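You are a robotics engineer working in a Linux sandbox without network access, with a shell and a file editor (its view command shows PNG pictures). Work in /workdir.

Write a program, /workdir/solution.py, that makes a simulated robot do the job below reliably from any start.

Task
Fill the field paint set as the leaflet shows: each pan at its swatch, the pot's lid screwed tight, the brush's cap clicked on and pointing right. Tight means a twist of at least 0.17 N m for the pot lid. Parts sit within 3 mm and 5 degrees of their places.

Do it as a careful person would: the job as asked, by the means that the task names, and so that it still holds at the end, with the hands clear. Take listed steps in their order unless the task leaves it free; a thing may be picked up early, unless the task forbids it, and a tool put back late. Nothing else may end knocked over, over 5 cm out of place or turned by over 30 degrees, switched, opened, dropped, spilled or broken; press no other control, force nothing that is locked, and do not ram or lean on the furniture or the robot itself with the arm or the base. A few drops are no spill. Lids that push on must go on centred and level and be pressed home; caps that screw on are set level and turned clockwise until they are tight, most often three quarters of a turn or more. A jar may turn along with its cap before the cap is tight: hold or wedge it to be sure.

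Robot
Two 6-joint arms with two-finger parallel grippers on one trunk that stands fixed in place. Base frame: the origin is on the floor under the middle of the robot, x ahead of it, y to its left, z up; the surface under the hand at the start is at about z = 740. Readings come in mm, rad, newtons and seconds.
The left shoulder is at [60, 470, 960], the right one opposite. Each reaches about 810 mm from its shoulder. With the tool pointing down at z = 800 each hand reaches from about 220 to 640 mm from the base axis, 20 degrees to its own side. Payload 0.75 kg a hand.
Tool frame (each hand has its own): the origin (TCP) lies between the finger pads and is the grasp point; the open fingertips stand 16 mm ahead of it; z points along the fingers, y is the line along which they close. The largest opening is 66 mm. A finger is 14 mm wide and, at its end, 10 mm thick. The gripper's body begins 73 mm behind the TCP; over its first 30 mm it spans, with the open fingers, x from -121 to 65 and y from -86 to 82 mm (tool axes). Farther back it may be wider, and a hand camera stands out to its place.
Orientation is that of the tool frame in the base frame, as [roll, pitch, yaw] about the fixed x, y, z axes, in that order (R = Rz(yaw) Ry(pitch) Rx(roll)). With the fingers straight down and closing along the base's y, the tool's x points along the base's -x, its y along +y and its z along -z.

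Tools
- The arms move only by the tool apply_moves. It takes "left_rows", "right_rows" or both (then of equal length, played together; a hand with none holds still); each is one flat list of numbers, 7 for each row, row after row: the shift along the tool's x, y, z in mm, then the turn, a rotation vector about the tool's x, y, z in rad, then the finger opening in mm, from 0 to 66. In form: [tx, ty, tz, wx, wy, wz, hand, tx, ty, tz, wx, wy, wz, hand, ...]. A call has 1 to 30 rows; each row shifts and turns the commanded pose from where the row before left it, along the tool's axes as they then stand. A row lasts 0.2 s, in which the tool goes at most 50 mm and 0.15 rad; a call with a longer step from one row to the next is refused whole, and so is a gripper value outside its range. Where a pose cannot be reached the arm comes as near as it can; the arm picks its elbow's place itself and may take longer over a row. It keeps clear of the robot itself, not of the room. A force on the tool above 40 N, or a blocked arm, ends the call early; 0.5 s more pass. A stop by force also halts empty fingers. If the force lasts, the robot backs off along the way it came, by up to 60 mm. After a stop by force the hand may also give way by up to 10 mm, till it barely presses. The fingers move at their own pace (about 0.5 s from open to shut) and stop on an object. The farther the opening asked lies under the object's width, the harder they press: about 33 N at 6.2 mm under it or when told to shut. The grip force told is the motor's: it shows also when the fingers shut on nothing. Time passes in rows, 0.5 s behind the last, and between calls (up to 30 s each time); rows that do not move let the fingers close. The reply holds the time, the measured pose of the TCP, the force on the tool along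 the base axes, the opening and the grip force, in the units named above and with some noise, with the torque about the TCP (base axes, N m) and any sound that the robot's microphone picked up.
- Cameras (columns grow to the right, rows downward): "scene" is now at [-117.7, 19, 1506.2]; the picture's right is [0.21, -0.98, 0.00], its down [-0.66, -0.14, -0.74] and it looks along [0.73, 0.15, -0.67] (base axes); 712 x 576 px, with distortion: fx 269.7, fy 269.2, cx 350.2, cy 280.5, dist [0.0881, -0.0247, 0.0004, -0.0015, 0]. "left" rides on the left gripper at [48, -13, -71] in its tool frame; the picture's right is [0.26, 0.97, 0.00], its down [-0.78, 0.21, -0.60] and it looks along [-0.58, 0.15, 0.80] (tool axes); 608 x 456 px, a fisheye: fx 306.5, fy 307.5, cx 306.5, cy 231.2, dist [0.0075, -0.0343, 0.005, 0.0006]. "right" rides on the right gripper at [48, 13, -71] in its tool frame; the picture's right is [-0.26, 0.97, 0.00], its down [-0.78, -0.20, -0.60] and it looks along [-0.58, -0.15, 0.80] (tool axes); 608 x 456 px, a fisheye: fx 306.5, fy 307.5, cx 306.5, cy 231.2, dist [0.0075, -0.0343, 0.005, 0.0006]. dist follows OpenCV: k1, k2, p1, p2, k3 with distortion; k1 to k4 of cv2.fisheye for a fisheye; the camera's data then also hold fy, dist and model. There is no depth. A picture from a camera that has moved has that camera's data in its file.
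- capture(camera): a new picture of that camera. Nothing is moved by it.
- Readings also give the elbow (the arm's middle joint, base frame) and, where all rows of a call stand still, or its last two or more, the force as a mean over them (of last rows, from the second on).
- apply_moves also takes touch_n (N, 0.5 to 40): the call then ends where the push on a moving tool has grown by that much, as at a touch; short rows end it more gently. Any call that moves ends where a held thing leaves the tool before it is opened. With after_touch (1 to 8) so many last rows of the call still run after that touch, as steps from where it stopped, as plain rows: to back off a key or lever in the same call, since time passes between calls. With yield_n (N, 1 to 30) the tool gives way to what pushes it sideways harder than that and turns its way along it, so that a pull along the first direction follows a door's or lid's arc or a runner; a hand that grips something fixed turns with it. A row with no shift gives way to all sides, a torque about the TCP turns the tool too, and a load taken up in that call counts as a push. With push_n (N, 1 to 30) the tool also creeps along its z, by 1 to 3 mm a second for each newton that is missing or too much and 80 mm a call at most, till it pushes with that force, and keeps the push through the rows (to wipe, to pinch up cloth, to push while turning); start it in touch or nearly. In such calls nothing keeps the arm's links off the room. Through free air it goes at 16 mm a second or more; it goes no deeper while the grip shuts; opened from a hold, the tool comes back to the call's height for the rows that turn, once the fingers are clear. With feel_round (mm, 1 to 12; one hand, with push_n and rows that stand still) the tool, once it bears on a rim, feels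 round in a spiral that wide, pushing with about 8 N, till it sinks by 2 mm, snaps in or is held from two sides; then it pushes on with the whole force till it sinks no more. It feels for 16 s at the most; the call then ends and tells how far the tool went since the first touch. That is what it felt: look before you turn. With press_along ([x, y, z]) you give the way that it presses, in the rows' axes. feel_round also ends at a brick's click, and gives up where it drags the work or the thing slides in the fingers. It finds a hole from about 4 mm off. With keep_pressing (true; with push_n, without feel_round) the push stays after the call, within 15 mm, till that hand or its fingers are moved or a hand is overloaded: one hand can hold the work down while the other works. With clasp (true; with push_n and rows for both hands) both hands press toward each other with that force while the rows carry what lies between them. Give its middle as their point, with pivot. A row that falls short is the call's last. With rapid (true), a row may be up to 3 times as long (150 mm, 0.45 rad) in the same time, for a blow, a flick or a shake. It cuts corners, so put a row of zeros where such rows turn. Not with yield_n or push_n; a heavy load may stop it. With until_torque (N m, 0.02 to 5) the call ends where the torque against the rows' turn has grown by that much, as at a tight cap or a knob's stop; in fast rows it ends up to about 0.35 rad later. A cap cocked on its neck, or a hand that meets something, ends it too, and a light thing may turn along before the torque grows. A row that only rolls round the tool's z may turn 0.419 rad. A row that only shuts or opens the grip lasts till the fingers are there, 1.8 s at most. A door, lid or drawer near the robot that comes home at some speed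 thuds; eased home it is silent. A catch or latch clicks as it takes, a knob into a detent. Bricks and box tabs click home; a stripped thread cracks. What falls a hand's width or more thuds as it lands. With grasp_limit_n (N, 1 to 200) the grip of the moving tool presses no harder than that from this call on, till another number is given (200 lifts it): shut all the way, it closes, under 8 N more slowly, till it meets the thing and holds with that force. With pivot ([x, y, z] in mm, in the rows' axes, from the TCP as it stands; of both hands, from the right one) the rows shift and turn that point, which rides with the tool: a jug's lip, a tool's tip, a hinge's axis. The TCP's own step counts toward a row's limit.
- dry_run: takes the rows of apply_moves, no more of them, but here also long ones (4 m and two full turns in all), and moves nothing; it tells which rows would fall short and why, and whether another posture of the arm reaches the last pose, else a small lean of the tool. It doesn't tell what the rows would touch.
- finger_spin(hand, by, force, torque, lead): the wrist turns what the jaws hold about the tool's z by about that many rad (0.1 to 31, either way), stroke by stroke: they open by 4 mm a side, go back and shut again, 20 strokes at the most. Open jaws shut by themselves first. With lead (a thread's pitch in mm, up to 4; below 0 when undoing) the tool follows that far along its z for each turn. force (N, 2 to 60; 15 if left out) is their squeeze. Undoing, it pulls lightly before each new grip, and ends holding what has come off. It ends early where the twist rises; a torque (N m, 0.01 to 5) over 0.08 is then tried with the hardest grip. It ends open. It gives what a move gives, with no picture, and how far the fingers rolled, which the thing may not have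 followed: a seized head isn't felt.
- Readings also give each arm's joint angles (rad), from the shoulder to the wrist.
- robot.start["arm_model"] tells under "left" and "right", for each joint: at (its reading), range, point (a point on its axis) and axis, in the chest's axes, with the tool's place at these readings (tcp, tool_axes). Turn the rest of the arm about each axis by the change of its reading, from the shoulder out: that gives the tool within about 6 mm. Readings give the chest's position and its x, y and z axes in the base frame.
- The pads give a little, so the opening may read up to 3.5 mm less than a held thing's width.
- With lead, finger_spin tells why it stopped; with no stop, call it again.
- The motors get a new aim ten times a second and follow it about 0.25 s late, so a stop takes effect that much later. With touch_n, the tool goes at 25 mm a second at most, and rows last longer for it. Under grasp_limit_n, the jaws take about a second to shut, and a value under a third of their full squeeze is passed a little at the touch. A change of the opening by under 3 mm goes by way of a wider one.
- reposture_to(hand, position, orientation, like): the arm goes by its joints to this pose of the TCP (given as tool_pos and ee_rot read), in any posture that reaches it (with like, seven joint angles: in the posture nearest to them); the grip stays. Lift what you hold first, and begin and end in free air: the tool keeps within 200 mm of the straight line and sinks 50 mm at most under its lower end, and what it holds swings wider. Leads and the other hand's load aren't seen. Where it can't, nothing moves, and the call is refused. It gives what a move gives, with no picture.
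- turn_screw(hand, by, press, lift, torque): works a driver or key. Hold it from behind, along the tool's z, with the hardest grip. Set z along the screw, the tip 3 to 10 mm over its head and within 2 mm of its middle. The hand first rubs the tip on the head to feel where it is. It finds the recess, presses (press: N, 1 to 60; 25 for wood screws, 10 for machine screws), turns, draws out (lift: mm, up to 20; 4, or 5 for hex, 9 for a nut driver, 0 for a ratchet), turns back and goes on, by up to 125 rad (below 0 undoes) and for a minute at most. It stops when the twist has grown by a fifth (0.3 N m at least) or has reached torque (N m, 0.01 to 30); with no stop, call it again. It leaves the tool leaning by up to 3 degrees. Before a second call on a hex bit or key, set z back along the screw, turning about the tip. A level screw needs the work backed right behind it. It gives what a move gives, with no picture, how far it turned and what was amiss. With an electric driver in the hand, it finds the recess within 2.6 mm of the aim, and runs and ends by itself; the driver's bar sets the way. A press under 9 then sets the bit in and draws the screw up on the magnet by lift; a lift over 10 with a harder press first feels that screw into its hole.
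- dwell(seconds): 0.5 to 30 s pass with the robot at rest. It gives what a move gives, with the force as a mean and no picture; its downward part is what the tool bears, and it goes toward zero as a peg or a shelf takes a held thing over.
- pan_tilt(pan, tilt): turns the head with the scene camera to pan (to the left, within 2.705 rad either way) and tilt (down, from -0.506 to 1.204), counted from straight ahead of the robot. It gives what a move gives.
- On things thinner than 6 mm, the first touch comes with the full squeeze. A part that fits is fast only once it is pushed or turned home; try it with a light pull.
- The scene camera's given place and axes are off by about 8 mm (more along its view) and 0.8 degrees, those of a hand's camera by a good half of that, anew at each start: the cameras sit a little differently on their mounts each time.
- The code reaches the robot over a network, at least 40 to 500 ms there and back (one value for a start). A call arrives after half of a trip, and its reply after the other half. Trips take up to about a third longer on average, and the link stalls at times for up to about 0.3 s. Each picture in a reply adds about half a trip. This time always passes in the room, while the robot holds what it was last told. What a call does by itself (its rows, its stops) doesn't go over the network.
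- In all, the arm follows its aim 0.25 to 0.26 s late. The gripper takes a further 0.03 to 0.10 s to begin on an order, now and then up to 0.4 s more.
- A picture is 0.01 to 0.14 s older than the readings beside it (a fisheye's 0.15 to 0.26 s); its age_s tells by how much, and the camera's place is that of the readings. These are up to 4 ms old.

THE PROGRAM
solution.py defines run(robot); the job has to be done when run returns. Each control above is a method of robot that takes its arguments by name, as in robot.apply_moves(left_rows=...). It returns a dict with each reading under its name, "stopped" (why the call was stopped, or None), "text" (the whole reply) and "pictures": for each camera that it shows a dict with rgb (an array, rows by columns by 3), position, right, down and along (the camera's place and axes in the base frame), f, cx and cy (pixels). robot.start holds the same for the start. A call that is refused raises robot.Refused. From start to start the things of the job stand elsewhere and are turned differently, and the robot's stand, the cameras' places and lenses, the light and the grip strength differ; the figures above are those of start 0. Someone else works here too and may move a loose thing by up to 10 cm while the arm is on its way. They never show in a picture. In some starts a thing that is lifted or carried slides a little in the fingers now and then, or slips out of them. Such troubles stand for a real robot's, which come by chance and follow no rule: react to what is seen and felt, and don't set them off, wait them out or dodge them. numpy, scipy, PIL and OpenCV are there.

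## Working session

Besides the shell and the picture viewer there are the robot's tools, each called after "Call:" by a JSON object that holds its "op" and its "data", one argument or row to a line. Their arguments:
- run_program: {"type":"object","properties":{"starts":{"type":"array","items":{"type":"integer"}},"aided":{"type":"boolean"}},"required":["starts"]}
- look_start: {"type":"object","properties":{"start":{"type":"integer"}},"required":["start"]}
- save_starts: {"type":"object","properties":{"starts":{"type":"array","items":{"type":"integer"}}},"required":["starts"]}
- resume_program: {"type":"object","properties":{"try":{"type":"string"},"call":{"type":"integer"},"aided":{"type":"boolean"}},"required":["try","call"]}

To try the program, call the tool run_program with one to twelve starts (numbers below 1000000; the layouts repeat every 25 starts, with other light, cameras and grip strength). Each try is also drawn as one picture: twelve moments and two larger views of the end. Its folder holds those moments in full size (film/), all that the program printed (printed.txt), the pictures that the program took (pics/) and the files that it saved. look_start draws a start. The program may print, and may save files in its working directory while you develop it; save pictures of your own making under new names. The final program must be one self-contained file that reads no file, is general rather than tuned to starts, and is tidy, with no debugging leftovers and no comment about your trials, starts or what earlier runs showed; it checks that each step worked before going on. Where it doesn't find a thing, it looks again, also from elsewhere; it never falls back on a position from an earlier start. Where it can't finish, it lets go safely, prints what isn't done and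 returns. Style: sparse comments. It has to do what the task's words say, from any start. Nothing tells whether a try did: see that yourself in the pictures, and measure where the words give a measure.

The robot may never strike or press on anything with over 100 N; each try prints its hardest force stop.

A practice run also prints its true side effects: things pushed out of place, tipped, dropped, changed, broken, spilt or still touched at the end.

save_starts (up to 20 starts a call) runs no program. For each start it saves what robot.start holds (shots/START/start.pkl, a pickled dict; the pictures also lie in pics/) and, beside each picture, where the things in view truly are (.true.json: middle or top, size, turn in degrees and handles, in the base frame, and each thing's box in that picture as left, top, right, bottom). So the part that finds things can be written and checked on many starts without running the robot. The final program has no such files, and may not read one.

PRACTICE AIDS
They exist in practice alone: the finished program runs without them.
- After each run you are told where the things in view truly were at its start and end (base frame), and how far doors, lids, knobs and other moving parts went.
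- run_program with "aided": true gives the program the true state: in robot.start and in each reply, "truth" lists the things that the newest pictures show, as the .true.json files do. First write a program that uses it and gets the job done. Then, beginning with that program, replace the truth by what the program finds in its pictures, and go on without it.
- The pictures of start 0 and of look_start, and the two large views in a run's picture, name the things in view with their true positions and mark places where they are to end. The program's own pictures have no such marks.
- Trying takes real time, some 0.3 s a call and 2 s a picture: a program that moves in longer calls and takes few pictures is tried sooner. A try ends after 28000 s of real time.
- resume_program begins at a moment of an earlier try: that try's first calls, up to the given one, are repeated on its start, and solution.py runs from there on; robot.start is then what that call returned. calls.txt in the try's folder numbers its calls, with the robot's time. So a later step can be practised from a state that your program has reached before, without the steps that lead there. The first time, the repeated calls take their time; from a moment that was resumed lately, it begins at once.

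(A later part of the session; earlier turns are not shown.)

```bash
cd /workdir/dev; sed -n 1010,1400p ../solution.py
```

```text
        return fit

    def guesses(self, view, base):
        for guess in oblongs(view, view.paints[self.colour], self.size):
            below = view.on_level(view.project(carry(guess, (0, 0, 6.5))), BASE_Z)
            if norm(carry(base, SWATCHES) - below, axis=1).min() > 7:
                yield guess


class Eraser(Thing):
    name, size = 'eraser', np.array([24.0, 35.8, 14.0])
    clarity, skews, rise = 0.63, SKEWS, 4.0
    tilts = [(0.42, 0), (-0.42, 0), (0, 0.42), (0, -0.42)]

    def edges(self, eye):
        top = rectangle(0, 0, 6.1, *(self.size[:2] - 0.2), DARKER, step=2, trim=2.5)
        near = (np.cross(top[:, 3:6], UP) * unit(eye - top[:, :3])).sum(1) > 0.08
        return np.vstack([outline(corners(self.size - 4), eye, 2), top[near]])

    def guesses(self, view, base):
        """Grey patches that are smooth within an edge."""
        smooth = np.log(cv2.GaussianBlur(view.image, (0, 0), 1.0) + 8)
        slope = norm([cv2.Sobel(smooth, -1, *order, scale=1 / 8) for order in ((1, 0), (0, 1))], axis=(0, 3))
        grey, found = np.ptp(smooth, axis=-1) < 0.4, []
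        for limit in (0.012, 0.018, 0.027, 0.04, 0.06):
            for guess in oblongs(view, grey & (slope < limit), self.size):
                if view.covers(guess[:3, 3]) and all(apart(guess, other) > 3 for other in found):
                    found.append(guess)
        return found

    def looks_right(self, view, pose):
        _, saturation, value = colours_at(view, pose, x=(-6, 0, 6), y=(-11, -4, 4, 11), z=[7])
        colours = [np.log(sample(view.image, view.project(carry(pose, ring(0, 0, 7, radius)[:, :3]))) + 8)
                   for radius in (7, 30)]
        blueness = [np.median(colour[:, 2] - colour[:, 1]) for colour in colours]
        return np.median(saturation) < 0.28 and value.std() < 0.07 * value.mean() and blueness[0] > blueness[1] + 0.035


class Plate(Thing):
    name, size = 'mixing plate', np.array([85.0, 48.0, 14.0])
    tilts = [(0.15, 0), (-0.15, 0), (0, 0.15), (0, -0.15)]
    headings, skews, rise = (0, np.pi), SKEWS[1:3], 4.0
    marks = np.vstack([rectangle(0, 0, 7, 79.1, 42.3, BRIGHTER, trim=5)]
                      + [line((x + 1.4 * side, -21 * side, 3.9), (x + 1.4 * side, 21 * side, 3.9), DARKER, trim=3)
                         for x in (-14, 14) for side in (1, -1)])
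    shell = (corners((76.5, 39.5, 0))[::2, None] + drum((5.7, 3), (-5.7, 2.1))[::3]).reshape(-1, 3)
    feature = staticmethod(ridges)

    def edges(self, eye):
        return np.vstack([self.marks, outline(self.shell, eye, 1.3, step=3)])

    @staticmethod
    def pattern(x, y):
        whole = (abs(x) < 44) & (abs(y) < 25.5)
        return contrast(whole & ((abs(x) > 38) | (abs(y) > 19.5) | (abs(abs(x) - 14) < 3)), whole)


class Pot(Thing):
    name, size, period = 'pot', np.array([42.0, 42.0, 40.0]), 0
    least, bite, rise, give, headings = 0.66, 18.0, 4.5, 6.5, np.arange(16) * np.pi / 8
    mouth = ring(0, 0, 20, 16.45, BRIGHTER)
    solid = drum((-20, 21), (8, 21), (20, 18.4))
    shell = drum((-18.6, 19.6), (7.6, 19.6), (18.6, 16.95))
    feature = staticmethod(ridges)

    def edges(self, eye):
        return np.vstack([self.mouth, outline(self.shell, eye, 1.4, step=2.5)])

    @staticmethod
    def pattern(x, y):
        return contrast(abs(np.hypot(x, y) - 17.5) < 2.5, np.hypot(x, y) < 24)


class Lid(Thing):
    name, size, period, faint = 'lid', np.array([44.5, 44.5, 12.0]), 0, 5.0
    bite, clarity, headings, fastening = 4.0, 0.62, Pot.headings, 'screwed on'
    floors = Thing.floors + (BASE_Z + 29,)
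    seat, leeway = flat(*HOLLOWS['pot'][:2], 31), (1, 1, 1, 0.02, 0.02, 0.04)
    solid = drum((-6, 22.25), (3.5, 22.25), (6, 19.75))

    def ways(self, scene):
        return WAYS[:1]

    def arrival(self, way):
        return raised(self.seat, 5)

    def outcomes(self):
        return [frame(UP * height) for height in (0, 2.5, 5)]

    def fits_in(self, off):
        return -2 < off[2, 3] < 7.5 and norm(off[:2, 3]) < 3 and tilt_of(off) < 5 * DEG

    def meets(self, scene):
        return [self, scene.pot]

    def awkwardness(self, grips):
        return (slant(grips) / 0.04) ** 2

    def edges(self, eye):
        return outline(self.solid, eye, 0, (1, 0, -0.6))

    @staticmethod
    def feature(plan):
        return -plan.max(-1)

    @staticmethod
    def pattern(x, y):
        return contrast(np.hypot(x, y) < 21, np.hypot(x, y) < 31)

    def looks_right(self, view, pose):
        _, saturation, value = colours_at(view, pose, x=(-11, 0, 11), y=(-11, 0, 11), z=[6])
        return np.median(saturation) < 0.4 and value.max() < 0.55 * view.brightness and value.std() < 0.03


class ShutPot(Thing):
    """The pot with the lid run down on it; it is held by the lid."""
    name, size, period, faint, clarity = 'pot', Pot.size, 0, Lid.faint, Lid.clarity
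    bite, rise, headings, leans, fastening = 34.0, Pot.rise, Pot.headings, [0], 'screwed tight'
    lid, top = Lid(), frame((0, 0, 16))
    solid = np.vstack([Pot.solid, carry(top, Lid.solid)])
    feature, pattern = staticmethod(Lid.feature), staticmethod(Lid.pattern)

    def grip(self, lean):
        return self.top @ self.lid.grip(lean)

    def widths(self, grips):
        return self.lid.widths(grips)

    def edges(self, eye):
        lid = self.lid.edges(eye - self.top[:3, 3]) + np.r_[self.top[:3, 3], np.zeros(6)]
        body = outline(np.vstack([Pot.shell, 0.94 * self.solid]), eye, 1.4)
        return lid if self.held is None else np.vstack([lid, body[body[:, 2] < 5]])

    def looks_right(self, view, pose):
        return self.lid.looks_right(view, pose @ self.top)


class Rod(Thing):
    period, flat_top = 2 * np.pi, False
    floors = (MAT_Z + 8, MAT_Z, TABLE_Z, BASE_Z - DEPTH, BASE_Z)
    let_go, leeway = 4.0, (2, 0.4, 0.25, 0.02, 0.02, 0.02)
    turns = np.array([frame(rotation=turn((roll * DEG, 0, 0))) for roll in (0, -8, 8, -16, 16)])

    def grips(self):
        return np.array([frame((x, 0, 6.5 * abs(np.sin(lean)) - 3), pointing(heading, lean))
                         for x, heading, lean in product(self.holds, (0, np.pi), self.leans)])

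    def ways(self, scene):
        return WAYS[:1]

    @staticmethod
    def tube_edges(solid, eye, change):
        """The ends count thrice, as they tell how far off it is."""
        edges = outline(solid, eye, 0, change, step=1.8)
        return np.repeat(edges, 1 + 2 * (np.abs(edges[:, 3]) < 0.7), 0)


class Brush(Rod):
    """Its pose is that of the handle's middle, with x toward the bristles."""
    name, size, likeness = 'brush', np.array([70.0, 12.0, 12.0]), 2 * np.pi
    seat, holds, tint = flat(GROOVE_END + 35, GROOVE_Y, 6 - DEPTH), (0, 7, 13), (0.5, 0, -0.5)
    handle = drum((-35, 4.1), (-33.3, 5.7), (34.4, 5.7), (35, 5.1), axis=0)
    head = drum((36, 4), (48, 4), (62, 2.75), (68, 2.75), (81, 0.8), axis=0)
    solid = np.vstack([handle, head])

    def arrival(self, way):
        return shifted(self.seat, (4, 0, 7))

    def outcomes(self):
        return [frame((x, 0, 0)) for x in np.arange(-5, 11, 2.5)]

    def fits_in(self, off):
        return -2 < off[0, 3] < 9 and abs(off[1, 3]) < 2.2 and off[2, 3] < 1.5 and tilt_of(off) < 5 * DEG

    def edges(self, eye):
        head = outline(self.head, eye)
        return np.vstack([self.tube_edges(self.handle, eye, self.tint), head[(head[:, 0] > 42) & (head[:, 0] < 70)]])

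    @staticmethod
    def feature(plan):
        return np.clip(plan[..., 2] - plan[..., 0], 0.15, 0.5)

    @staticmethod
    def pattern(x, y):
        return contrast((abs(x) < 35) & (abs(y) < 5.5), (abs(x) < 41) & (abs(y) < 12))

    def looks_right(self, view, pose):
        hue, saturation, _ = colours_at(view, pose, x=range(-30, 31, 5))
        return np.mean((abs(hue - 220) < 35) & (saturation > 0.15)) > 0.8


class Cap(Rod):
    """Its x runs from the mouth to the shut end."""
    name, size = 'cap', np.array([54.0, 12.0, 12.0])
    seat, holds, fastening = shifted(Brush.seat, (62, 0, 0)), (0, 20), 'clicked on'
    tint, clarity, mouth_seen = (-0.35, 0, 0.65), 0.45, False
    solid = drum((-27.05, 5.62), (25, 5.62), (26.4, 4.9), (27.05, 3.4), axis=0)

    def arrival(self, way):
        return shifted(self.seat, (26, 0, 0))

    def entry(self):
        """Its pose in the base with the mouth in the groove, ahead of the bristles."""
        return shifted(self.seat, (56, 0, 0))

    def stations(self, way):
        return [self.arrival(way), self.entry(), self.waiting(way)]

    def waiting(self, way):
        return shifted(self.seat, (-40, 0, 45))

    def outcomes(self):
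        return [frame((x, 0, 0)) for x in range(0, 37, 3)]

    def fits_in(self, off):
        return -3 < off[0, 3] < 38 and norm(off[1:3, 3]) < 3 and tilt_of(off) < 6 * DEG

    def meets(self, scene):
        return [self, scene.brush]

    def lose(self):
        super().lose()
        self.mouth_seen = False

    def shows_mouth(self, view, end):
        """Whether the end at +1 or -1 along x is dark and uneven, as the opening is."""
        face = colours_at(view, self.pose, x=[27 * end], y=np.linspace(-3, 3, 9), z=np.linspace(-2.5, 2.5, 9))[2]
        tube = colours_at(view, self.pose, x=range(-20, 21, 5), y=(-4, -2, 0, 2, 4), z=[4])[2]
        dark, bright = np.percentile(face, (10, 90))
        return dark ** 2 < 0.37 * bright * np.median(tube)

    def edges(self, eye):
        return self.tube_edges(self.solid, eye, self.tint)

    @staticmethod
    def feature(plan):
        return np.clip(plan[..., 1] - plan[..., 2], 0.5, 1.0)

    @staticmethod
    def pattern(x, y):
        return contrast((abs(x) < 26) & (abs(y) < 5.5), (abs(x) < 33) & (abs(y) < 12))

    def looks_right(self, view, pose):
        hue, saturation, _ = colours_at(view, pose, x=range(-21, 22, 3), y=(-3, 0, 3))
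        return ((abs(hue - 45) < 15) & (saturation > 0.45)).reshape(3, -1).any(0).mean() > 0.8


class CappedBrush(Brush):
    """The brush with its cap clicked on."""
    top, clarity = frame((62, 0, 0)), 0.6
    solid = np.vstack([Brush.handle, carry(top, Cap.solid)])

    def arrival(self, way):
        return shifted(self.seat, (2, 0, 7))

    def edges(self, eye):
        edges = self.tube_edges(self.solid, eye, Brush.tint)
        edges[edges[:, 0] > 35, 6:] = Cap.tint
        return edges


# ---------------------------------------------------------------- what stands where, and what is in reach

PLAY = 9.0
HOVER = 40.0
HOPELESS = 90.0
FINGER_POINTS = np.array([(x, side * y, -back) for back, side in product((0, 4, 9, 15, 22, 30, 40, 52, 66), (1, -1))
                          for x in (-max(7, 2.3 + 0.35 * back), 0, 7 + 0.22 * back)
                          for y in (0, max(10, 2 + 0.42 * back))])
FINGER_SIDES = np.array([(0, side / 2, 0) for _, side, _ in product(range(9), (1, -1), range(6))])
BODY_POINTS = np.vstack([grid_of(x=(-27, 25), y=np.linspace(-86, 86, 7), z=(-86, -120)),
                         grid_of(x=(45, 68), y=(-26, 0, 26), z=(-85, -105)),
                         grid_of(x=(-123, -92, -62), y=(-28, 28), z=(-109, -155))])[:, :3]


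def hand_points(hands, openings):
    """Points all over the hand, for each of its poses and openings."""
    jaws = FINGER_POINTS + FINGER_SIDES * np.broadcast_to(openings, len(hands))[:, None, None]
    points = np.concatenate([jaws, np.broadcast_to(BODY_POINTS, (len(hands), *BODY_POINTS.shape))], 1)
    return points @ hands[:, :3, :3].transpose(0, 2, 1) + hands[:, None, :3, 3]


def gaps(points, box):
    """How far points lie outside a box or an upright cylinder."""
    pose, size, is_round = box
    local = np.abs(carry(inv(pose), points))
    out = local - size / 2
    if is_round:
        out = np.stack([norm(local[..., :2], axis=-1) - size[0] / 2, out[..., 2]], -1)
    return norm(np.maximum(out, 0), axis=-1) + np.minimum(out.max(-1), 0)


class Scene:
    """What is known of the table, and the choice of grips and places that follows from it."""

    def __init__(self, arms):
        self.arms = arms
        self.pans = [Pan(colour) for colour in HUES]
        self.eraser, self.plate = Eraser(), Plate()
        self.pot, self.lid, self.brush, self.cap = Pot(), Lid(), Brush(), Cap()
        self.things = self.pans + [self.eraser, self.plate, self.pot, self.lid, self.brush, self.cap]
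        self.base = self.mat = None
        self.fixtures, self.shunned = [], []

    def standing(self, *ignored):
        return [thing for thing in self.things
                if thing.pose is not None and thing.held is None and thing not in ignored]

    def boxes(self, *ignored):
        base = [] if self.base is None else [(raised(self.base, -9), BASE_SIZE, False)]
        return base + self.fixtures + [thing.box for thing in self.standing(*ignored)]

    def covered(self, thing, pose):
        """Whether a pose for the eraser lies in the plate, whose wells look like it."""
        return thing is self.eraser and self.plate in self.standing() and gaps(pose[:3, 3], self.plate.box) < 4

    def join(self, part, whole):
        """From here on a part and its lid or cap are one thing, which stands in its place."""
        whole.pose, whole.last_seen, whole.placed = self.base @ whole.seat, part.last_seen, True
        at = self.things.index(part)
        self.things[at:at + 2] = [whole]
        return whole

    def move_base(self, pose):
        for thing in self.standing():
            if thing.placed:
                thing.pose = pose @ inv(self.base) @ thing.pose
        self.base = pose

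    def note_furniture(self):
        """The mat lies at least under what stands level on it, the rests under the rods, the leaflet behind all."""
        level = [thing for thing in self.standing(self.plate, self.eraser)
                 if thing.box[0][2, 3] - thing.size[2] / 2 > MAT_Z - 4]
        points = np.vstack([carry(self.base, corners(BASE_SIZE))] + [carry(thing.pose, thing.solid) for thing in level])
        self.mat = cv2.convexHull(points[:, :2].astype(np.float32))
        foot = max([points[:, 0].max()]
                   + [carry(thing.pose, thing.solid)[:, 0].max() - 15 for thing in self.standing()]) + 35
        leaflet = frame((foot, self.base[1, 3], TABLE_Z), turn((0, 12 * DEG, 0))) @ frame((50, 0, 160))
        self.fixtures.append((leaflet, np.array([100, 560, 320]), False))
        for rod, places in ((self.brush, (-26, 26)), (self.cap, (-21, 21))):
            if rod.pose is not None:
                self.fixtures += [(rod.pose @ frame((x, 0, -7)), np.array([6, 23, 14]), False) for x in places]

    def clearances(self, points, ignored=(), floor=MAT_Z):
        """For each set of points, its distance from each obstacle."""
        return np.stack([points[..., 2].min(-1) - floor]
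                        + [gaps(points, box).min(-1) for box in self.boxes(*ignored)], -1)

    def effort(self, arm, hands, openings, ignored=(), floor=MAT_Z, margin=16):
        """A cost for each of these poses: it grows near the arm's limits, near things, and where a step has failed."""
        cost = np.full(len(hands), np.inf)
        above = frame(UP * HOVER) @ hands
        stretch = np.maximum(arm.chain.stretch(hands), arm.chain.stretch(above))
        near = np.flatnonzero(stretch < arm.chain.reach - margin)
        if len(near):
            q = arm.postures(hands[near])
            q[np.isnan(arm.postures(above[near]))] = np.nan
            points = hand_points(hands[near], np.broadcast_to(openings, len(hands))[near])
            clear = self.clearances(points, ignored, floor)
            cost[near] = ((np.maximum(0, stretch[near] - arm.chain.reach + 45) / 15) ** 2 + (q[:, 5] / 2.2) ** 4
                          + (np.maximum(0, 0.7 - q[:, 4]) / 0.2) ** 2 + (slant(hands[near]) / 0.4) ** 2
                          + (10 * np.exp(-clear / 1.8) + 30 * np.maximum(0, -clear)).sum(-1))
        for pose in self.shunned:
            near = norm(hands[:, :2, 3] - pose[:2, 3], axis=1) < 30
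            cost += 4 * near * (norm(rotvec(inv(pose) @ hands), axis=1) < 0.4)
        return np.nan_to_num(cost, nan=np.inf, posinf=np.inf)

    def grips(self, thing):
        """A thing's grips; on the base they are level, and so shallow that the fingertips stay above it."""
        grips = thing.grips()
        if not on_base(self.base, thing.pose):
            return grips
        hands = flat(*thing.pose[:3, 3], yaw_of(thing.pose)) @ grips
        hands[:, 2, 3] += np.clip(-gaps(hand_points(hands, thing.spans(grips) + PLAY), self.boxes()[0]).min(-1), 0, 3)
        return inv(thing.pose) @ hands

    def taking(self, arm, thing, pose, grips):
        floor = min(MAT_Z, carry(pose, thing.solid)[:, 2].min()) - 2
        effort = self.effort(arm, pose @ grips, thing.spans(grips) + PLAY, [thing], floor)
        return effort + (thing.skew(grips) / 0.12) ** 2

    def seating(self, arm, thing, grips, from_here=False):
        """For each grip, the least cost of putting the thing in its place, and that place's turn and way."""
        choices = list(product(thing.turns, thing.ways(self)))
        stations = np.array([[self.base @ pose @ spin @ grips for pose in thing.stations(way)]
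                             for spin, way in choices])
        openings = np.tile(thing.widths(grips) + thing.let_go, len(choices))
        costs = np.max([self.effort(arm, np.vstack(hands), openings, thing.meets(self), margin=9 if from_here else 20)
                        for hands in stations.swapaxes(0, 1)], 0)
        if from_here:
            costs += 2 * arm.detour(np.vstack([self.base @ thing.waiting(way) @ spin @ grips for spin, way in choices]))
```

Call:
{"op": "run_program", "data": {
  "starts": [219,224,201,204,200,202,203,205,206,207,208,209],
  "aided": false
}}

```text
start 219: the program ran to its end; ended at 1010 s after 428 calls; force stops 0; side effects: none; picture: runs/030_start219/film.png
truly, at the start (base frame, mm): paint set base middle [340.0, -60.0, 760.0], turned -90.0 degrees; yellow full pan middle [532.0, -43.0, 757.0], turned 165.0 degrees; orange full pan middle [470.0, -112.0, 757.0], turned -81.0 degrees; red full pan middle [535.0, 18.0, 757.0], turned -104.0 degrees; pink full pan middle [470.0, -164.0, 757.0], turned -86.0 degrees; purple full pan middle [470.0, -60.0, 757.0], turned -104.0 degrees; blue full pan middle [522.0, -167.0, 757.0], turned -156.0 degrees; teal full pan middle [461.0, 60.0, 757.0], turned 45.0 degrees; green full pan middle [535.0, -86.0, 757.0], turned -86.0 degrees; brown full pan middle [470.0, -8.0, 757.0], turned -86.0 degrees; mixing plate middle [519.0, 231.0, 756.0], turned -138.0 degrees; grey eraser middle [589.0, -270.0, 747.0], turned -161.0 degrees; water pot middle [310.0, -211.0, 771.0], turned 177.0 degrees; pocket brush middle [328.0, 99.0, 765.0], turned -90.0 degrees; pot lid middle [443.0, -280.0, 757.0], turned 111.0 degrees; brush cap middle [322.0, 164.0, 765.0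], turned -90.0 degrees
truly, at the end (base frame, mm): paint set base middle [346.0, -49.0, 760.0], turned -87.0 degrees; yellow full pan middle [376.0, 45.0, 770.0], turned -87.0 degrees; orange full pan middle [377.0, 22.0, 770.0], turned -87.0 degrees; red full pan middle [378.0, -2.0, 770.0], turned -87.0 degrees; pink full pan middle [379.0, -25.0, 770.0], turned -87.0 degrees; purple full pan middle [380.0, -47.0, 770.0], turned -87.0 degrees; blue full pan middle [381.0, -70.0, 770.0], turned -87.0 degrees; teal full pan middle [382.0, -93.0, 770.0], turned 92.0 degrees; green full pan middle [383.0, -116.0, 770.0], turned -87.0 degrees; brown full pan middle [385.0, -139.0, 770.0], turned -87.0 degrees; mixing plate middle [316.0, 7.0, 771.0], turned 93.0 degrees; grey eraser middle [319.0, -67.0, 771.0], turned -88.0 degrees; water pot middle [322.0, -127.0, 784.0], turned 91.0 degrees; pocket brush middle [278.0, -89.0, 770.0], turned -177.0 degrees; pot lid middle [322.0, -127.0, 800.0], turned -147.0 degrees; brush cap middle [280.0, -129.0, 770.0], turned -177.0 degrees
The paint set is filled.

start 224: the program ran to its end; ended at 1031 s after 463 calls; force stops 0; side effects: none; picture: runs/030_start224/film.png
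truly, at the start (base frame, mm): paint set base middle [390.0, 40.0, 760.0], turned -90.0 degrees; yellow full pan middle [585.0, 66.0, 757.0], turned -81.0 degrees; orange full pan middle [529.0, -18.0, 757.0], turned 130.0 degrees; red full pan middle [585.0, 118.0, 757.0], turned -104.0 degrees; pink full pan middle [510.0, -123.0, 757.0], turned -87.0 degrees; purple full pan middle [542.0, 38.0, 757.0], turned 11.0 degrees; blue full pan middle [571.0, -69.0, 757.0], turned -38.0 degrees; teal full pan middle [520.0, 144.0, 757.0], turned -81.0 degrees; green full pan middle [585.0, 14.0, 757.0], turned -86.0 degrees; brown full pan middle [520.0, 92.0, 757.0], turned -86.0 degrees; mixing plate middle [530.0, 223.0, 758.0], turned 116.0 degrees; grey eraser middle [607.0, -160.0, 758.0], turned -14.0 degrees; water pot middle [354.0, -186.0, 771.0], turned -156.0 degrees; pocket brush middle [378.0, 199.0, 765.0], turned -90.0 degrees; pot lid middle [481.0, -192.0, 757.0], turned -176.0 degrees; brush cap middle [372.0, 264.0, 765.0], turned -90.0 degrees
truly, at the end (base frame, mm): paint set base middle [385.0, 53.0, 760.0], turned -89.0 degrees; yellow full pan middle [417.0, 146.0, 770.0], turned 91.0 degrees; orange full pan middle [417.0, 123.0, 770.0], turned -89.0 degrees; red full pan middle [418.0, 100.0, 770.0], turned -89.0 degrees; pink full pan middle [418.0, 77.0, 770.0], turned -89.0 degrees; purple full pan middle [419.0, 54.0, 770.0], turned -89.0 degrees; blue full pan middle [419.0, 31.0, 770.0], turned -89.0 degrees; teal full pan middle [420.0, 8.0, 770.0], turned -89.0 degrees; green full pan middle [420.0, -15.0, 770.0], turned -88.0 degrees; brown full pan middle [421.0, -37.0, 770.0], turned -89.0 degrees; mixing plate middle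 [355.0, 111.0, 771.0], turned 91.0 degrees; grey eraser middle [357.0, 36.0, 771.0], turned 91.0 degrees; water pot middle [358.0, -23.0, 784.0], turned 90.0 degrees; pocket brush middle [314.0, 14.0, 770.0], turned -178.0 degrees; pot lid middle [358.0, -23.0, 800.0], turned -105.0 degrees; brush cap middle [315.0, -25.0, 770.0], turned -178.0 degrees
The paint set is filled.

start 201: the program ran to its end; ended at 1019 s after 476 calls; force stops 0; side effects: none; picture: runs/030_start201/film.png
truly, at the start (base frame, mm): paint set base middle [390.0, -10.0, 760.0], turned -90.0 degrees; yellow full pan middle [585.0, 16.0, 757.0], turned -81.0 degrees; orange full pan middle [520.0, -62.0, 757.0], turned -81.0 degrees; red full pan middle [587.0, 82.0, 757.0], turned -74.0 degrees; pink full pan middle [446.0, -156.0, 757.0], turned 17.0 degrees; purple full pan middle [520.0, -10.0, 757.0], turned -104.0 degrees; blue full pan middle [570.0, -158.0, 757.0], turned -40.0 degrees; teal full pan middle [520.0, 94.0, 757.0], turned -81.0 degrees; green full pan middle [585.0, -36.0, 757.0], turned -86.0 degrees; brown full pan middle [520.0, 42.0, 757.0], turned -86.0 degrees; mixing plate middle [547.0, 215.0, 758.0], turned 85.0 degrees; grey eraser middle [540.0, -267.0, 758.0], turned 165.0 degrees; water pot middle [319.0, -225.0, 771.0], turned 109.0 degrees; pocket brush middle [378.0, 149.0, 765.0], turned -90.0 degrees; pot lid middle [414.0, -255.0, 757.0], turned -45.0 degrees; brush cap middle [372.0, 214.0, 765.0], turned -90.0 degrees
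truly, at the end (base frame, mm): paint set base middle [380.0, 11.0, 760.0], turned -89.0 degrees; yellow full pan middle [414.0, 103.0, 770.0], turned -89.0 degrees; orange full pan middle [414.0, 80.0, 770.0], turned -89.0 degrees; red full pan middle [414.0, 57.0, 770.0], turned 91.0 degrees; pink full pan middle [414.0, 34.0, 770.0], turned 91.0 degrees; purple full pan middle [415.0, 11.0, 770.0], turned -89.0 degrees; blue full pan middle [415.0, -12.0, 770.0], turned 91.0 degrees; teal full pan middle [415.0, -35.0, 770.0], turned -88.0 degrees; green full pan middle [415.0, -58.0, 770.0], turned 91.0 degrees; brown full pan middle [415.0, -81.0, 770.0], turned -90.0 degrees; mixing plate middle [351.0, 69.0, 771.0], turned 91.0 degrees; grey eraser middle [352.0, -6.0, 771.0], turned -89.0 degrees; water pot middle [353.0, -65.0, 784.0], turned 19.0 degrees; pocket brush middle [310.0, -27.0, 770.0], turned -179.0 degrees; pot lid middle [353.0, -65.0, 800.0], turned 50.0 degrees; brush cap middle [311.0, -67.0, 770.0], turned -179.0 degrees
The paint set is filled.

start 204: the program ran to its end; ended at 1054 s after 489 calls; force stops 0; side effects: none; picture: runs/030_start204/film.png
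truly, at the start (base frame, mm): paint set base middle [349.0, -88.0, 760.0], turned 94.0 degrees; yellow full pan middle [573.0, -10.0, 757.0], turned -79.0 degrees; orange full pan middle [511.0, -90.0, 757.0], turned -79.0 degrees; red full pan middle [556.0, 91.0, 757.0], turned 83.0 degrees; pink full pan middle [517.0, -214.0, 757.0], turned -70.0 degrees; purple full pan middle [509.0, -38.0, 757.0], turned -102.0 degrees; blue full pan middle [533.0, -144.0, 757.0], turned -72.0 degrees; teal full pan middle [459.0, 98.0, 757.0], turned 79.0 degrees; green full pan middle [575.0, -62.0, 757.0], turned -84.0 degrees; brown full pan middle [508.0, 14.0, 757.0], turned -84.0 degrees; mixing plate middle [418.0, 258.0, 755.0], turned 145.0 degrees; grey eraser middle [575.0, 44.0, 758.0], turned -163.0 degrees; water pot middle [350.0, -279.0, 771.0], turned -38.0 degrees; pocket brush middle [362.0, 117.0, 765.0], turned -88.0 degrees; pot lid middle [451.0, -240.0, 757.0], turned -88.0 degrees; brush cap middle [354.0, 182.0, 765.0], turned -88.0 degrees
truly, at the end (base frame, mm): paint set base middle [352.0, -103.0, 760.0], turned 96.0 degrees; yellow full pan middle [328.0, -199.0, 770.0], turned 96.0 degrees; orange full pan middle [326.0, -176.0, 770.0], turned 96.0 degrees; red full pan middle [323.0, -153.0, 770.0], turned 96.0 degrees; pink full pan middle [321.0, -130.0, 770.0], turned -84.0 degrees; purple full pan middle [318.0, -107.0, 770.0], turned -84.0 degrees; blue full pan middle [316.0, -85.0, 770.0], turned 96.0 degrees; teal full pan middle [313.0, -62.0, 770.0], turned 96.0 degrees; green full pan middle [311.0, -39.0, 770.0], turned -84.0 degrees; brown full pan middle [309.0, -16.0, 770.0], turned -84.0 degrees; mixing plate middle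 [387.0, -158.0, 771.0], turned -84.0 degrees; grey eraser middle [378.0, -83.0, 771.0], turned -84.0 degrees; water pot middle [372.0, -25.0, 784.0], turned -146.0 degrees; pocket brush middle [419.0, -58.0, 770.0], turned 6.0 degrees; pot lid middle [372.0, -25.0, 800.0], turned -14.0 degrees; brush cap middle [415.0, -19.0, 770.0], turned 6.0 degrees
The paint set is filled.

start 200: the program ran to its end; ended at 1164 s after 521 calls; force stops 0; side effects: none; picture: runs/030_start200/film.png
truly, at the start (base frame, mm): paint set base middle [390.0, 81.0, 760.0], turned -94.0 degrees; yellow full pan middle [587.0, 93.0, 757.0], turned -85.0 degrees; orange full pan middle [525.0, -21.0, 757.0], turned 112.0 degrees; red full pan middle [590.0, 145.0, 757.0], turned -108.0 degrees; pink full pan middle [502.0, -98.0, 757.0], turned -4.0 degrees; purple full pan middle [531.0, 30.0, 757.0], turned -77.0 degrees; blue full pan middle [574.0, -99.0, 757.0], turned 111.0 degrees; teal full pan middle [551.0, 202.0, 757.0], turned -117.0 degrees; green full pan middle [597.0, 5.0, 757.0], turned -91.0 degrees; brown full pan middle [524.0, 123.0, 757.0], turned -90.0 degrees; mixing plate middle [375.0, 401.0, 753.0], turned 130.0 degrees; grey eraser middle [576.0, -49.0, 758.0], turned -95.0 degrees; water pot middle [373.0, -153.0, 771.0], turned 171.0 degrees; pocket brush middle [390.0, 241.0, 765.0], turned -94.0 degrees; pot lid middle [457.0, -166.0, 757.0], turned 62.0 degrees; brush cap middle [389.0, 306.0, 765.0], turned -94.0 degrees
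truly, at the end (base frame, mm): paint set base middle [384.0, 93.0, 760.0], turned -94.0 degrees; yellow full pan middle [424.0, 183.0, 770.0], turned -94.0 degrees; orange full pan middle [423.0, 159.0, 770.0], turned -94.0 degrees; red full pan middle [421.0, 137.0, 770.0], turned 86.0 degrees; pink full pan middle [420.0, 114.0, 770.0], turned 86.0 degrees; purple full pan middle [418.0, 91.0, 770.0], turned -94.0 degrees; blue full pan middle [417.0, 68.0, 770.0], turned -94.0 degrees; teal full pan middle [415.0, 45.0, 770.0], turned -94.0 degrees; green full pan middle [413.0, 22.0, 770.0], turned 86.0 degrees; brown full pan middle [412.0, -1.0, 770.0], turned -94.0 degrees; mixing plate middle [360.0, 153.0, 771.0], turned 86.0 degrees; grey eraser middle [355.0, 78.0, 771.0], turned -94.0 degrees; water pot middle [351.0, 20.0, 784.0], turned -8.0 degrees; pocket brush middle [310.0, 60.0, 770.0], turned 176.0 degrees; pot lid middle [351.0, 20.0, 800.0], turned 56.0 degrees; brush cap middle [308.0, 21.0, 770.0], turned 176.0 degrees
The paint set is filled.

start 202: the program ran to its end; ended at 960 s after 461 calls; force stops 0; side effects: none; picture: runs/030_start202/film.png
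truly, at the start (base frame, mm): paint set base middle [391.0, -69.0, 760.0], turned -92.0 degrees; yellow full pan middle [607.0, -36.0, 757.0], turned 123.0 degrees; orange full pan middle [519.0, -125.0, 757.0], turned -83.0 degrees; red full pan middle [585.0, 55.0, 757.0], turned -14.0 degrees; pink full pan middle [518.0, -224.0, 757.0], turned 91.0 degrees; purple full pan middle [521.0, -73.0, 757.0], turned -106.0 degrees; blue full pan middle [610.0, -208.0, 757.0], turned 140.0 degrees; teal full pan middle [524.0, 31.0, 757.0], turned -83.0 degrees; green full pan middle [544.0, -162.0, 757.0], turned 78.0 degrees; brown full pan middle [522.0, -21.0, 757.0], turned -88.0 degrees; mixing plate middle [508.0, 234.0, 754.0], turned 131.0 degrees; grey eraser middle [539.0, -351.0, 758.0], turned 147.0 degrees; water pot middle [290.0, -306.0, 771.0], turned 116.0 degrees; pocket brush middle [384.0, 91.0, 765.0], turned -92.0 degrees; pot lid middle [435.0, -241.0, 757.0], turned 49.0 degrees; brush cap middle [381.0, 156.0, 765.0], turned -92.0 degrees
truly, at the end (base frame, mm): paint set base middle [394.0, -58.0, 760.0], turned -91.0 degrees; yellow full pan middle [429.0, 33.0, 770.0], turned 89.0 degrees; orange full pan middle [429.0, 10.0, 770.0], turned -91.0 degrees; red full pan middle [429.0, -13.0, 770.0], turned -91.0 degrees; pink full pan middle [428.0, -36.0, 770.0], turned 89.0 degrees; purple full pan middle [428.0, -59.0, 770.0], turned -91.0 degrees; blue full pan middle [427.0, -82.0, 770.0], turned -91.0 degrees; teal full pan middle [427.0, -105.0, 770.0], turned -91.0 degrees; green full pan middle [426.0, -128.0, 770.0], turned 89.0 degrees; brown full pan middle [425.0, -151.0, 770.0], turned -91.0 degrees; mixing plate middle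 [367.0, 1.0, 771.0], turned 89.0 degrees; grey eraser middle [366.0, -75.0, 771.0], turned 89.0 degrees; water pot middle [364.0, -135.0, 784.0], turned 19.0 degrees; pocket brush middle [322.0, -95.0, 770.0], turned 179.0 degrees; pot lid middle [364.0, -135.0, 800.0], turned 139.0 degrees; brush cap middle [321.0, -134.0, 770.0], turned 179.0 degrees
The paint set is filled.

start 203: the program ran to its end; ended at 977 s after 444 calls; force stops 0; side effects: none; picture: runs/030_start203/film.png
truly, at the start (base frame, mm): paint set base middle [384.0, -23.0, 760.0], turned -92.0 degrees; yellow full pan middle [579.0, 32.0, 757.0], turned -21.0 degrees; orange full pan middle [508.0, -126.0, 757.0], turned 1.0 degrees; red full pan middle [577.0, 94.0, 757.0], turned 132.0 degrees; pink full pan middle [550.0, -160.0, 757.0], turned -24.0 degrees; purple full pan middle [515.0, -51.0, 757.0], turned -167.0 degrees; blue full pan middle [576.0, -109.0, 757.0], turned -106.0 degrees; teal full pan middle [495.0, 115.0, 757.0], turned 179.0 degrees; green full pan middle [578.0, -57.0, 757.0], turned -88.0 degrees; brown full pan middle [531.0, 12.0, 757.0], turned 119.0 degrees; mixing plate middle [484.0, 262.0, 756.0], turned 34.0 degrees; grey eraser middle [538.0, -306.0, 758.0], turned -22.0 degrees; water pot middle [317.0, -202.0, 771.0], turned -8.0 degrees; pocket brush middle [379.0, 137.0, 765.0], turned -92.0 degrees; pot lid middle [385.0, -192.0, 757.0], turned -2.0 degrees; brush cap middle [375.0, 202.0, 765.0], turned -92.0 degrees
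truly, at the end (base frame, mm): paint set base middle [383.0, -18.0, 760.0], turned -92.0 degrees; yellow full pan middle [420.0, 73.0, 770.0], turned -93.0 degrees; orange full pan middle [419.0, 50.0, 770.0], turned 88.0 degrees; red full pan middle [419.0, 26.0, 770.0], turned 88.0 degrees; pink full pan middle [418.0, 4.0, 770.0], turned 88.0 degrees; purple full pan middle [417.0, -20.0, 770.0], turned -92.0 degrees; blue full pan middle [417.0, -43.0, 770.0], turned -92.0 degrees; teal full pan middle [416.0, -65.0, 770.0], turned 88.0 degrees; green full pan middle [415.0, -88.0, 770.0], turned -92.0 degrees; brown full pan middle [414.0, -111.0, 770.0], turned 88.0 degrees; mixing plate middle [357.0, 40.0, 771.0], turned -92.0 degrees; grey eraser middle [355.0, -35.0, 771.0], turned 89.0 degrees; water pot middle [353.0, -94.0, 784.0], turned -141.0 degrees; pocket brush middle [312.0, -54.0, 770.0], turned 178.0 degrees; pot lid middle [353.0, -94.0, 800.0], turned 48.0 degrees; brush cap middle [311.0, -93.0, 770.0], turned 178.0 degrees
The paint set is filled.

start 205: the program ran to its end; ended at 1067 s after 540 calls; force stops 0; side effects: none; picture: runs/030_start205/film.png
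truly, at the start (base frame, mm): paint set base middle [389.0, 57.0, 760.0], turned -91.0 degrees; yellow full pan middle [585.0, 79.0, 757.0], turned -82.0 degrees; orange full pan middle [518.0, 2.0, 757.0], turned -82.0 degrees; red full pan middle [604.0, 160.0, 757.0], turned 54.0 degrees; pink full pan middle [510.0, -98.0, 757.0], turned -174.0 degrees; purple full pan middle [519.0, 54.0, 757.0], turned -105.0 degrees; blue full pan middle [565.0, -94.0, 757.0], turned -133.0 degrees; teal full pan middle [530.0, 166.0, 757.0], turned -174.0 degrees; green full pan middle [567.0, 27.0, 757.0], turned -71.0 degrees; brown full pan middle [530.0, 99.0, 757.0], turned -59.0 degrees; mixing plate middle [471.0, 331.0, 758.0], turned 117.0 degrees; grey eraser middle [394.0, -232.0, 755.0], turned -146.0 degrees; water pot middle [337.0, -185.0, 771.0], turned 163.0 degrees; pocket brush middle [380.0, 216.0, 765.0], turned -91.0 degrees; pot lid middle [439.0, -131.0, 757.0], turned -105.0 degrees; brush cap middle [375.0, 281.0, 765.0], turned -91.0 degrees
truly, at the end (base frame, mm): paint set base middle [385.0, 67.0, 760.0], turned -89.0 degrees; yellow full pan middle [418.0, 159.0, 770.0], turned -89.0 degrees; orange full pan middle [418.0, 136.0, 770.0], turned 91.0 degrees; red full pan middle [419.0, 113.0, 770.0], turned 91.0 degrees; pink full pan middle [419.0, 90.0, 770.0], turned -89.0 degrees; purple full pan middle [419.0, 67.0, 770.0], turned 91.0 degrees; blue full pan middle [419.0, 44.0, 770.0], turned -89.0 degrees; teal full pan middle [419.0, 21.0, 770.0], turned 91.0 degrees; green full pan middle [420.0, -2.0, 770.0], turned -89.0 degrees; brown full pan middle [420.0, -25.0, 770.0], turned -89.0 degrees; mixing plate middle [356.0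, 125.0, 771.0], turned 91.0 degrees; grey eraser middle [357.0, 49.0, 771.0], turned -90.0 degrees; water pot middle [358.0, -10.0, 784.0], turned 65.0 degrees; pocket brush middle [315.0, 28.0, 770.0], turned -179.0 degrees; pot lid middle [358.0, -10.0, 800.0], turned -32.0 degrees; brush cap middle [315.0, -11.0, 770.0], turned -179.0 degrees
The paint set is filled.

start 206: the program ran to its end; ended at 992 s after 481 calls; force stops 0; side effects: none; picture: runs/030_start206/film.png
truly, at the start (base frame, mm): paint set base middle [376.0, -7.0, 760.0], turned -89.0 degrees; yellow full pan middle [570.0, 22.0, 757.0], turned -80.0 degrees; orange full pan middle [529.0, -134.0, 757.0], turned 148.0 degrees; red full pan middle [560.0, 77.0, 757.0], turned -46.0 degrees; pink full pan middle [519.0, -188.0, 757.0], turned -19.0 degrees; purple full pan middle [506.0, -5.0, 757.0], turned -103.0 degrees; blue full pan middle [572.0, -82.0, 757.0], turned -103.0 degrees; teal full pan middle [504.0, 131.0, 757.0], turned -51.0 degrees; green full pan middle [598.0, -35.0, 757.0], turned 56.0 degrees; brown full pan middle [505.0, 47.0, 757.0], turned -85.0 degrees; mixing plate middle [383.0, 315.0, 753.0], turned -58.0 degrees; grey eraser middle [320.0, -279.0, 758.0], turned 78.0 degrees; water pot middle [344.0, -208.0, 771.0], turned -89.0 degrees; pocket brush middle [361.0, 152.0, 765.0], turned -89.0 degrees; pot lid middle [429.0, -234.0, 757.0], turned 0.0 degrees; brush cap middle [354.0, 217.0, 765.0], turned -89.0 degrees
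truly, at the end (base frame, mm): paint set base middle [373.0, 4.0, 760.0], turned -88.0 degrees; yellow full pan middle [404.0, 96.0, 770.0], turned -88.0 degrees; orange full pan middle [405.0, 73.0, 770.0], turned -88.0 degrees; red full pan middle [405.0, 51.0, 770.0], turned -88.0 degrees; pink full pan middle [406.0, 27.0, 770.0], turned 92.0 degrees; purple full pan middle [407.0, 5.0, 770.0], turned -88.0 degrees; blue full pan middle [407.0, -18.0, 770.0], turned -88.0 degrees; teal full pan middle [408.0, -42.0, 770.0], turned -88.0 degrees; green full pan middle [409.0, -64.0, 770.0], turned 92.0 degrees; brown full pan middle [410.0, -87.0, 770.0], turned -87.0 degrees; mixing plate middle [343.0, 61.0, 771.0], turned -88.0 degrees; grey eraser middle [345.0, -15.0, 771.0], turned 92.0 degrees; water pot middle [348.0, -74.0, 784.0], turned 174.0 degrees; pocket brush middle [304.0, -36.0, 770.0], turned -178.0 degrees; pot lid middle [348.0, -74.0, 800.0], turned 90.0 degrees; brush cap middle [305.0, -75.0, 770.0], turned -178.0 degrees
The paint set is filled.

start 207: the program ran to its end; ended at 1064 s after 494 calls; force stops 0; side effects: none; picture: runs/030_start207/film.png
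truly, at the start (base frame, mm): paint set base middle [371.0, -6.0, 760.0], turned -89.0 degrees; yellow full pan middle [565.0, 23.0, 757.0], turned -80.0 degrees; orange full pan middle [487.0, -87.0, 757.0], turned 173.0 degrees; red full pan middle [576.0, 82.0, 757.0], turned 168.0 degrees; pink full pan middle [516.0, -153.0, 757.0], turned 24.0 degrees; purple full pan middle [501.0, -4.0, 757.0], turned -103.0 degrees; blue full pan middle [582.0, -110.0, 757.0], turned 57.0 degrees; teal full pan middle [489.0, 94.0, 757.0], turned 148.0 degrees; green full pan middle [566.0, -29.0, 757.0], turned -85.0 degrees; brown full pan middle [500.0, 48.0, 757.0], turned -85.0 degrees; mixing plate middle [538.0, 240.0, 758.0], turned 12.0 degrees; grey eraser middle [557.0, -256.0, 758.0], turned 171.0 degrees; water pot middle [310.0, -183.0, 771.0], turned 129.0 degrees; pocket brush middle [356.0, 153.0, 765.0], turned -89.0 degrees; pot lid middle [437.0, -253.0, 757.0], turned -133.0 degrees; brush cap middle [349.0, 217.0, 765.0], turned -89.0 degrees
truly, at the end (base frame, mm): paint set base middle [375.0, 6.0, 760.0], turned -88.0 degrees; yellow full pan middle [405.0, 99.0, 770.0], turned -88.0 degrees; orange full pan middle [406.0, 76.0, 770.0], turned -88.0 degrees; red full pan middle [407.0, 53.0, 770.0], turned -88.0 degrees; pink full pan middle [408.0, 30.0, 770.0], turned 92.0 degrees; purple full pan middle [409.0, 7.0, 770.0], turned -88.0 degrees; blue full pan middle [410.0, -16.0, 770.0], turned 92.0 degrees; teal full pan middle [410.0, -39.0, 770.0], turned 92.0 degrees; green full pan middle [411.0, -62.0, 770.0], turned 92.0 degrees; brown full pan middle [412.0, -85.0, 770.0], turned -88.0 degrees; mixing plate middle [345.0,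 63.0, 771.0], turned -88.0 degrees; grey eraser middle [347.0, -11.0, 771.0], turned -88.0 degrees; water pot middle [349.0, -71.0, 784.0], turned 41.0 degrees; pocket brush middle [305.0, -34.0, 770.0], turned -178.0 degrees; pot lid middle [349.0, -71.0, 800.0], turned -31.0 degrees; brush cap middle [307.0, -73.0, 770.0], turned -178.0 degrees
The paint set is filled.

start 208: the program ran to its end; ended at 1039 s after 471 calls; force stops 0; side effects: none; picture: runs/030_start208/film.png
truly, at the start (base frame, mm): paint set base middle [340.0, -60.0, 760.0], turned -90.0 degrees; yellow full pan middle [535.0, -34.0, 757.0], turned -81.0 degrees; orange full pan middle [470.0, -112.0, 757.0], turned -81.0 degrees; red full pan middle [564.0, 18.0, 757.0], turned 141.0 degrees; pink full pan middle [501.0, -156.0, 757.0], turned -65.0 degrees; purple full pan middle [456.0, -53.0, 757.0], turned -25.0 degrees; blue full pan middle [535.0, -219.0, 757.0], turned 91.0 degrees; teal full pan middle [457.0, 51.0, 757.0], turned -41.0 degrees; green full pan middle [551.0, -80.0, 757.0], turned -34.0 degrees; brown full pan middle [470.0, -8.0, 757.0], turned -86.0 degrees; mixing plate middle [434.0, 242.0, 753.0], turned -170.0 degrees; grey eraser middle [369.0, -349.0, 755.0], turned 45.0 degrees; water pot middle [282.0, -253.0, 771.0], turned -8.0 degrees; pocket brush middle [328.0, 99.0, 765.0], turned -90.0 degrees; pot lid middle [441.0, -278.0, 757.0], turned 2.0 degrees; brush cap middle [322.0, 164.0, 765.0], turned -90.0 degrees
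truly, at the end (base frame, mm): paint set base middle [336.0, -56.0, 760.0], turned -88.0 degrees; yellow full pan middle [368.0, 37.0, 770.0], turned -88.0 degrees; orange full pan middle [369.0, 14.0, 770.0], turned -88.0 degrees; red full pan middle [369.0, -9.0, 770.0], turned 92.0 degrees; pink full pan middle [370.0, -32.0, 770.0], turned -88.0 degrees; purple full pan middle [370.0, -55.0, 770.0], turned 92.0 degrees; blue full pan middle [371.0, -77.0, 770.0], turned 92.0 degrees; teal full pan middle [372.0, -100.0, 770.0], turned -88.0 degrees; green full pan middle [372.0, -124.0, 770.0], turned 92.0 degrees; brown full pan middle [373.0, -146.0, 770.0], turned -88.0 degrees; mixing plate middle [306.0, 1.0, 771.0], turned 92.0 degrees; grey eraser middle [309.0, -74.0, 771.0], turned 92.0 degrees; water pot middle [311.0, -132.0, 784.0], turned -106.0 degrees; pocket brush middle [266.0, -95.0, 770.0], turned -178.0 degrees; pot lid middle [311.0, -132.0, 800.0], turned 89.0 degrees; brush cap middle [268.0, -135.0, 770.0], turned -178.0 degrees
The paint set is filled.

start 209: the program ran to its end; ended at 1142 s after 509 calls; force stops 0; side effects: none; picture: runs/030_start209/film.png
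truly, at the start (base frame, mm): paint set base middle [340.0, -71.0, 760.0], turned -89.0 degrees; yellow full pan middle [535.0, -41.0, 757.0], turned -80.0 degrees; orange full pan middle [471.0, -108.0, 757.0], turned 92.0 degrees; red full pan middle [534.0, 11.0, 757.0], turned -103.0 degrees; pink full pan middle [472.0, -173.0, 757.0], turned -85.0 degrees; purple full pan middle [470.0, -69.0, 757.0], turned -103.0 degrees; blue full pan middle [512.0, -216.0, 757.0], turned -172.0 degrees; teal full pan middle [468.0, 35.0, 757.0], turned -80.0 degrees; green full pan middle [536.0, -93.0, 757.0], turned -85.0 degrees; brown full pan middle [469.0, -17.0, 757.0], turned -85.0 degrees; mixing plate middle [559.0, 171.0, 758.0], turned -38.0 degrees; grey eraser middle [479.0, -311.0, 758.0], turned 14.0 degrees; water pot middle [345.0, -275.0, 771.0], turned 45.0 degrees; pocket brush middle [325.0, 88.0, 765.0], turned -89.0 degrees; pot lid middle [409.0, -270.0, 757.0], turned -89.0 degrees; brush cap middle [318.0, 153.0, 765.0], turned -89.0 degrees
truly, at the end (base frame, mm): paint set base middle [346.0, -65.0, 760.0], turned -86.0 degrees; yellow full pan middle [372.0, 29.0, 770.0], turned -86.0 degrees; orange full pan middle [374.0, 6.0, 770.0], turned 94.0 degrees; red full pan middle [376.0, -17.0, 770.0], turned -86.0 degrees; pink full pan middle [377.0, -40.0, 770.0], turned -86.0 degrees; purple full pan middle [379.0, -63.0, 770.0], turned -86.0 degrees; blue full pan middle [381.0, -86.0, 770.0], turned -86.0 degrees; teal full pan middle [383.0, -109.0, 770.0], turned -86.0 degrees; green full pan middle [384.0, -131.0, 770.0], turned -86.0 degrees; brown full pan middle [386.0, -154.0, 770.0], turned -86.0 degrees; mixing plate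 middle [313.0, -10.0, 771.0], turned -86.0 degrees; grey eraser middle [319.0, -85.0, 771.0], turned 95.0 degrees; water pot middle [324.0, -143.0, 784.0], turned -118.0 degrees; pocket brush middle [278.0, -108.0, 770.0], turned -176.0 degrees; pot lid middle [324.0, -143.0, 800.0], turned -66.0 degrees; brush cap middle [281.0, -147.0, 770.0], turned -176.0 degrees
The paint set is filled.
```

```bash
cd /workdir/runs; ls 030_start219 030_start219/film | head -50; ls 030_start219/pics | wc -l; cat 030_start219/printed.txt | head; grep -n "0.14\|0.07" 030_start219/calls.txt | head -5; sed -n 1,5p 030_start219/calls.txt | cut -c1-250
```

```text
030_start219:
calls.txt
film
film.png
pics
printed.txt
solution.py

030_start219/film:
00_0s.png
01_50s.png
02_93s.png
03_144s.png
04_182s.png
05_258s.png
06_320s.png
07_444s.png
08_552s.png
09_769s.png
10_905s.png
11_1010s.png
194
The paint set is filled.
50:50 143.4 s apply_moves
1 3.6 s apply_moves
2 6.9 s apply_moves
3 7.2 s capture
4 10.2 s apply_moves
5 10.5 s capture
```

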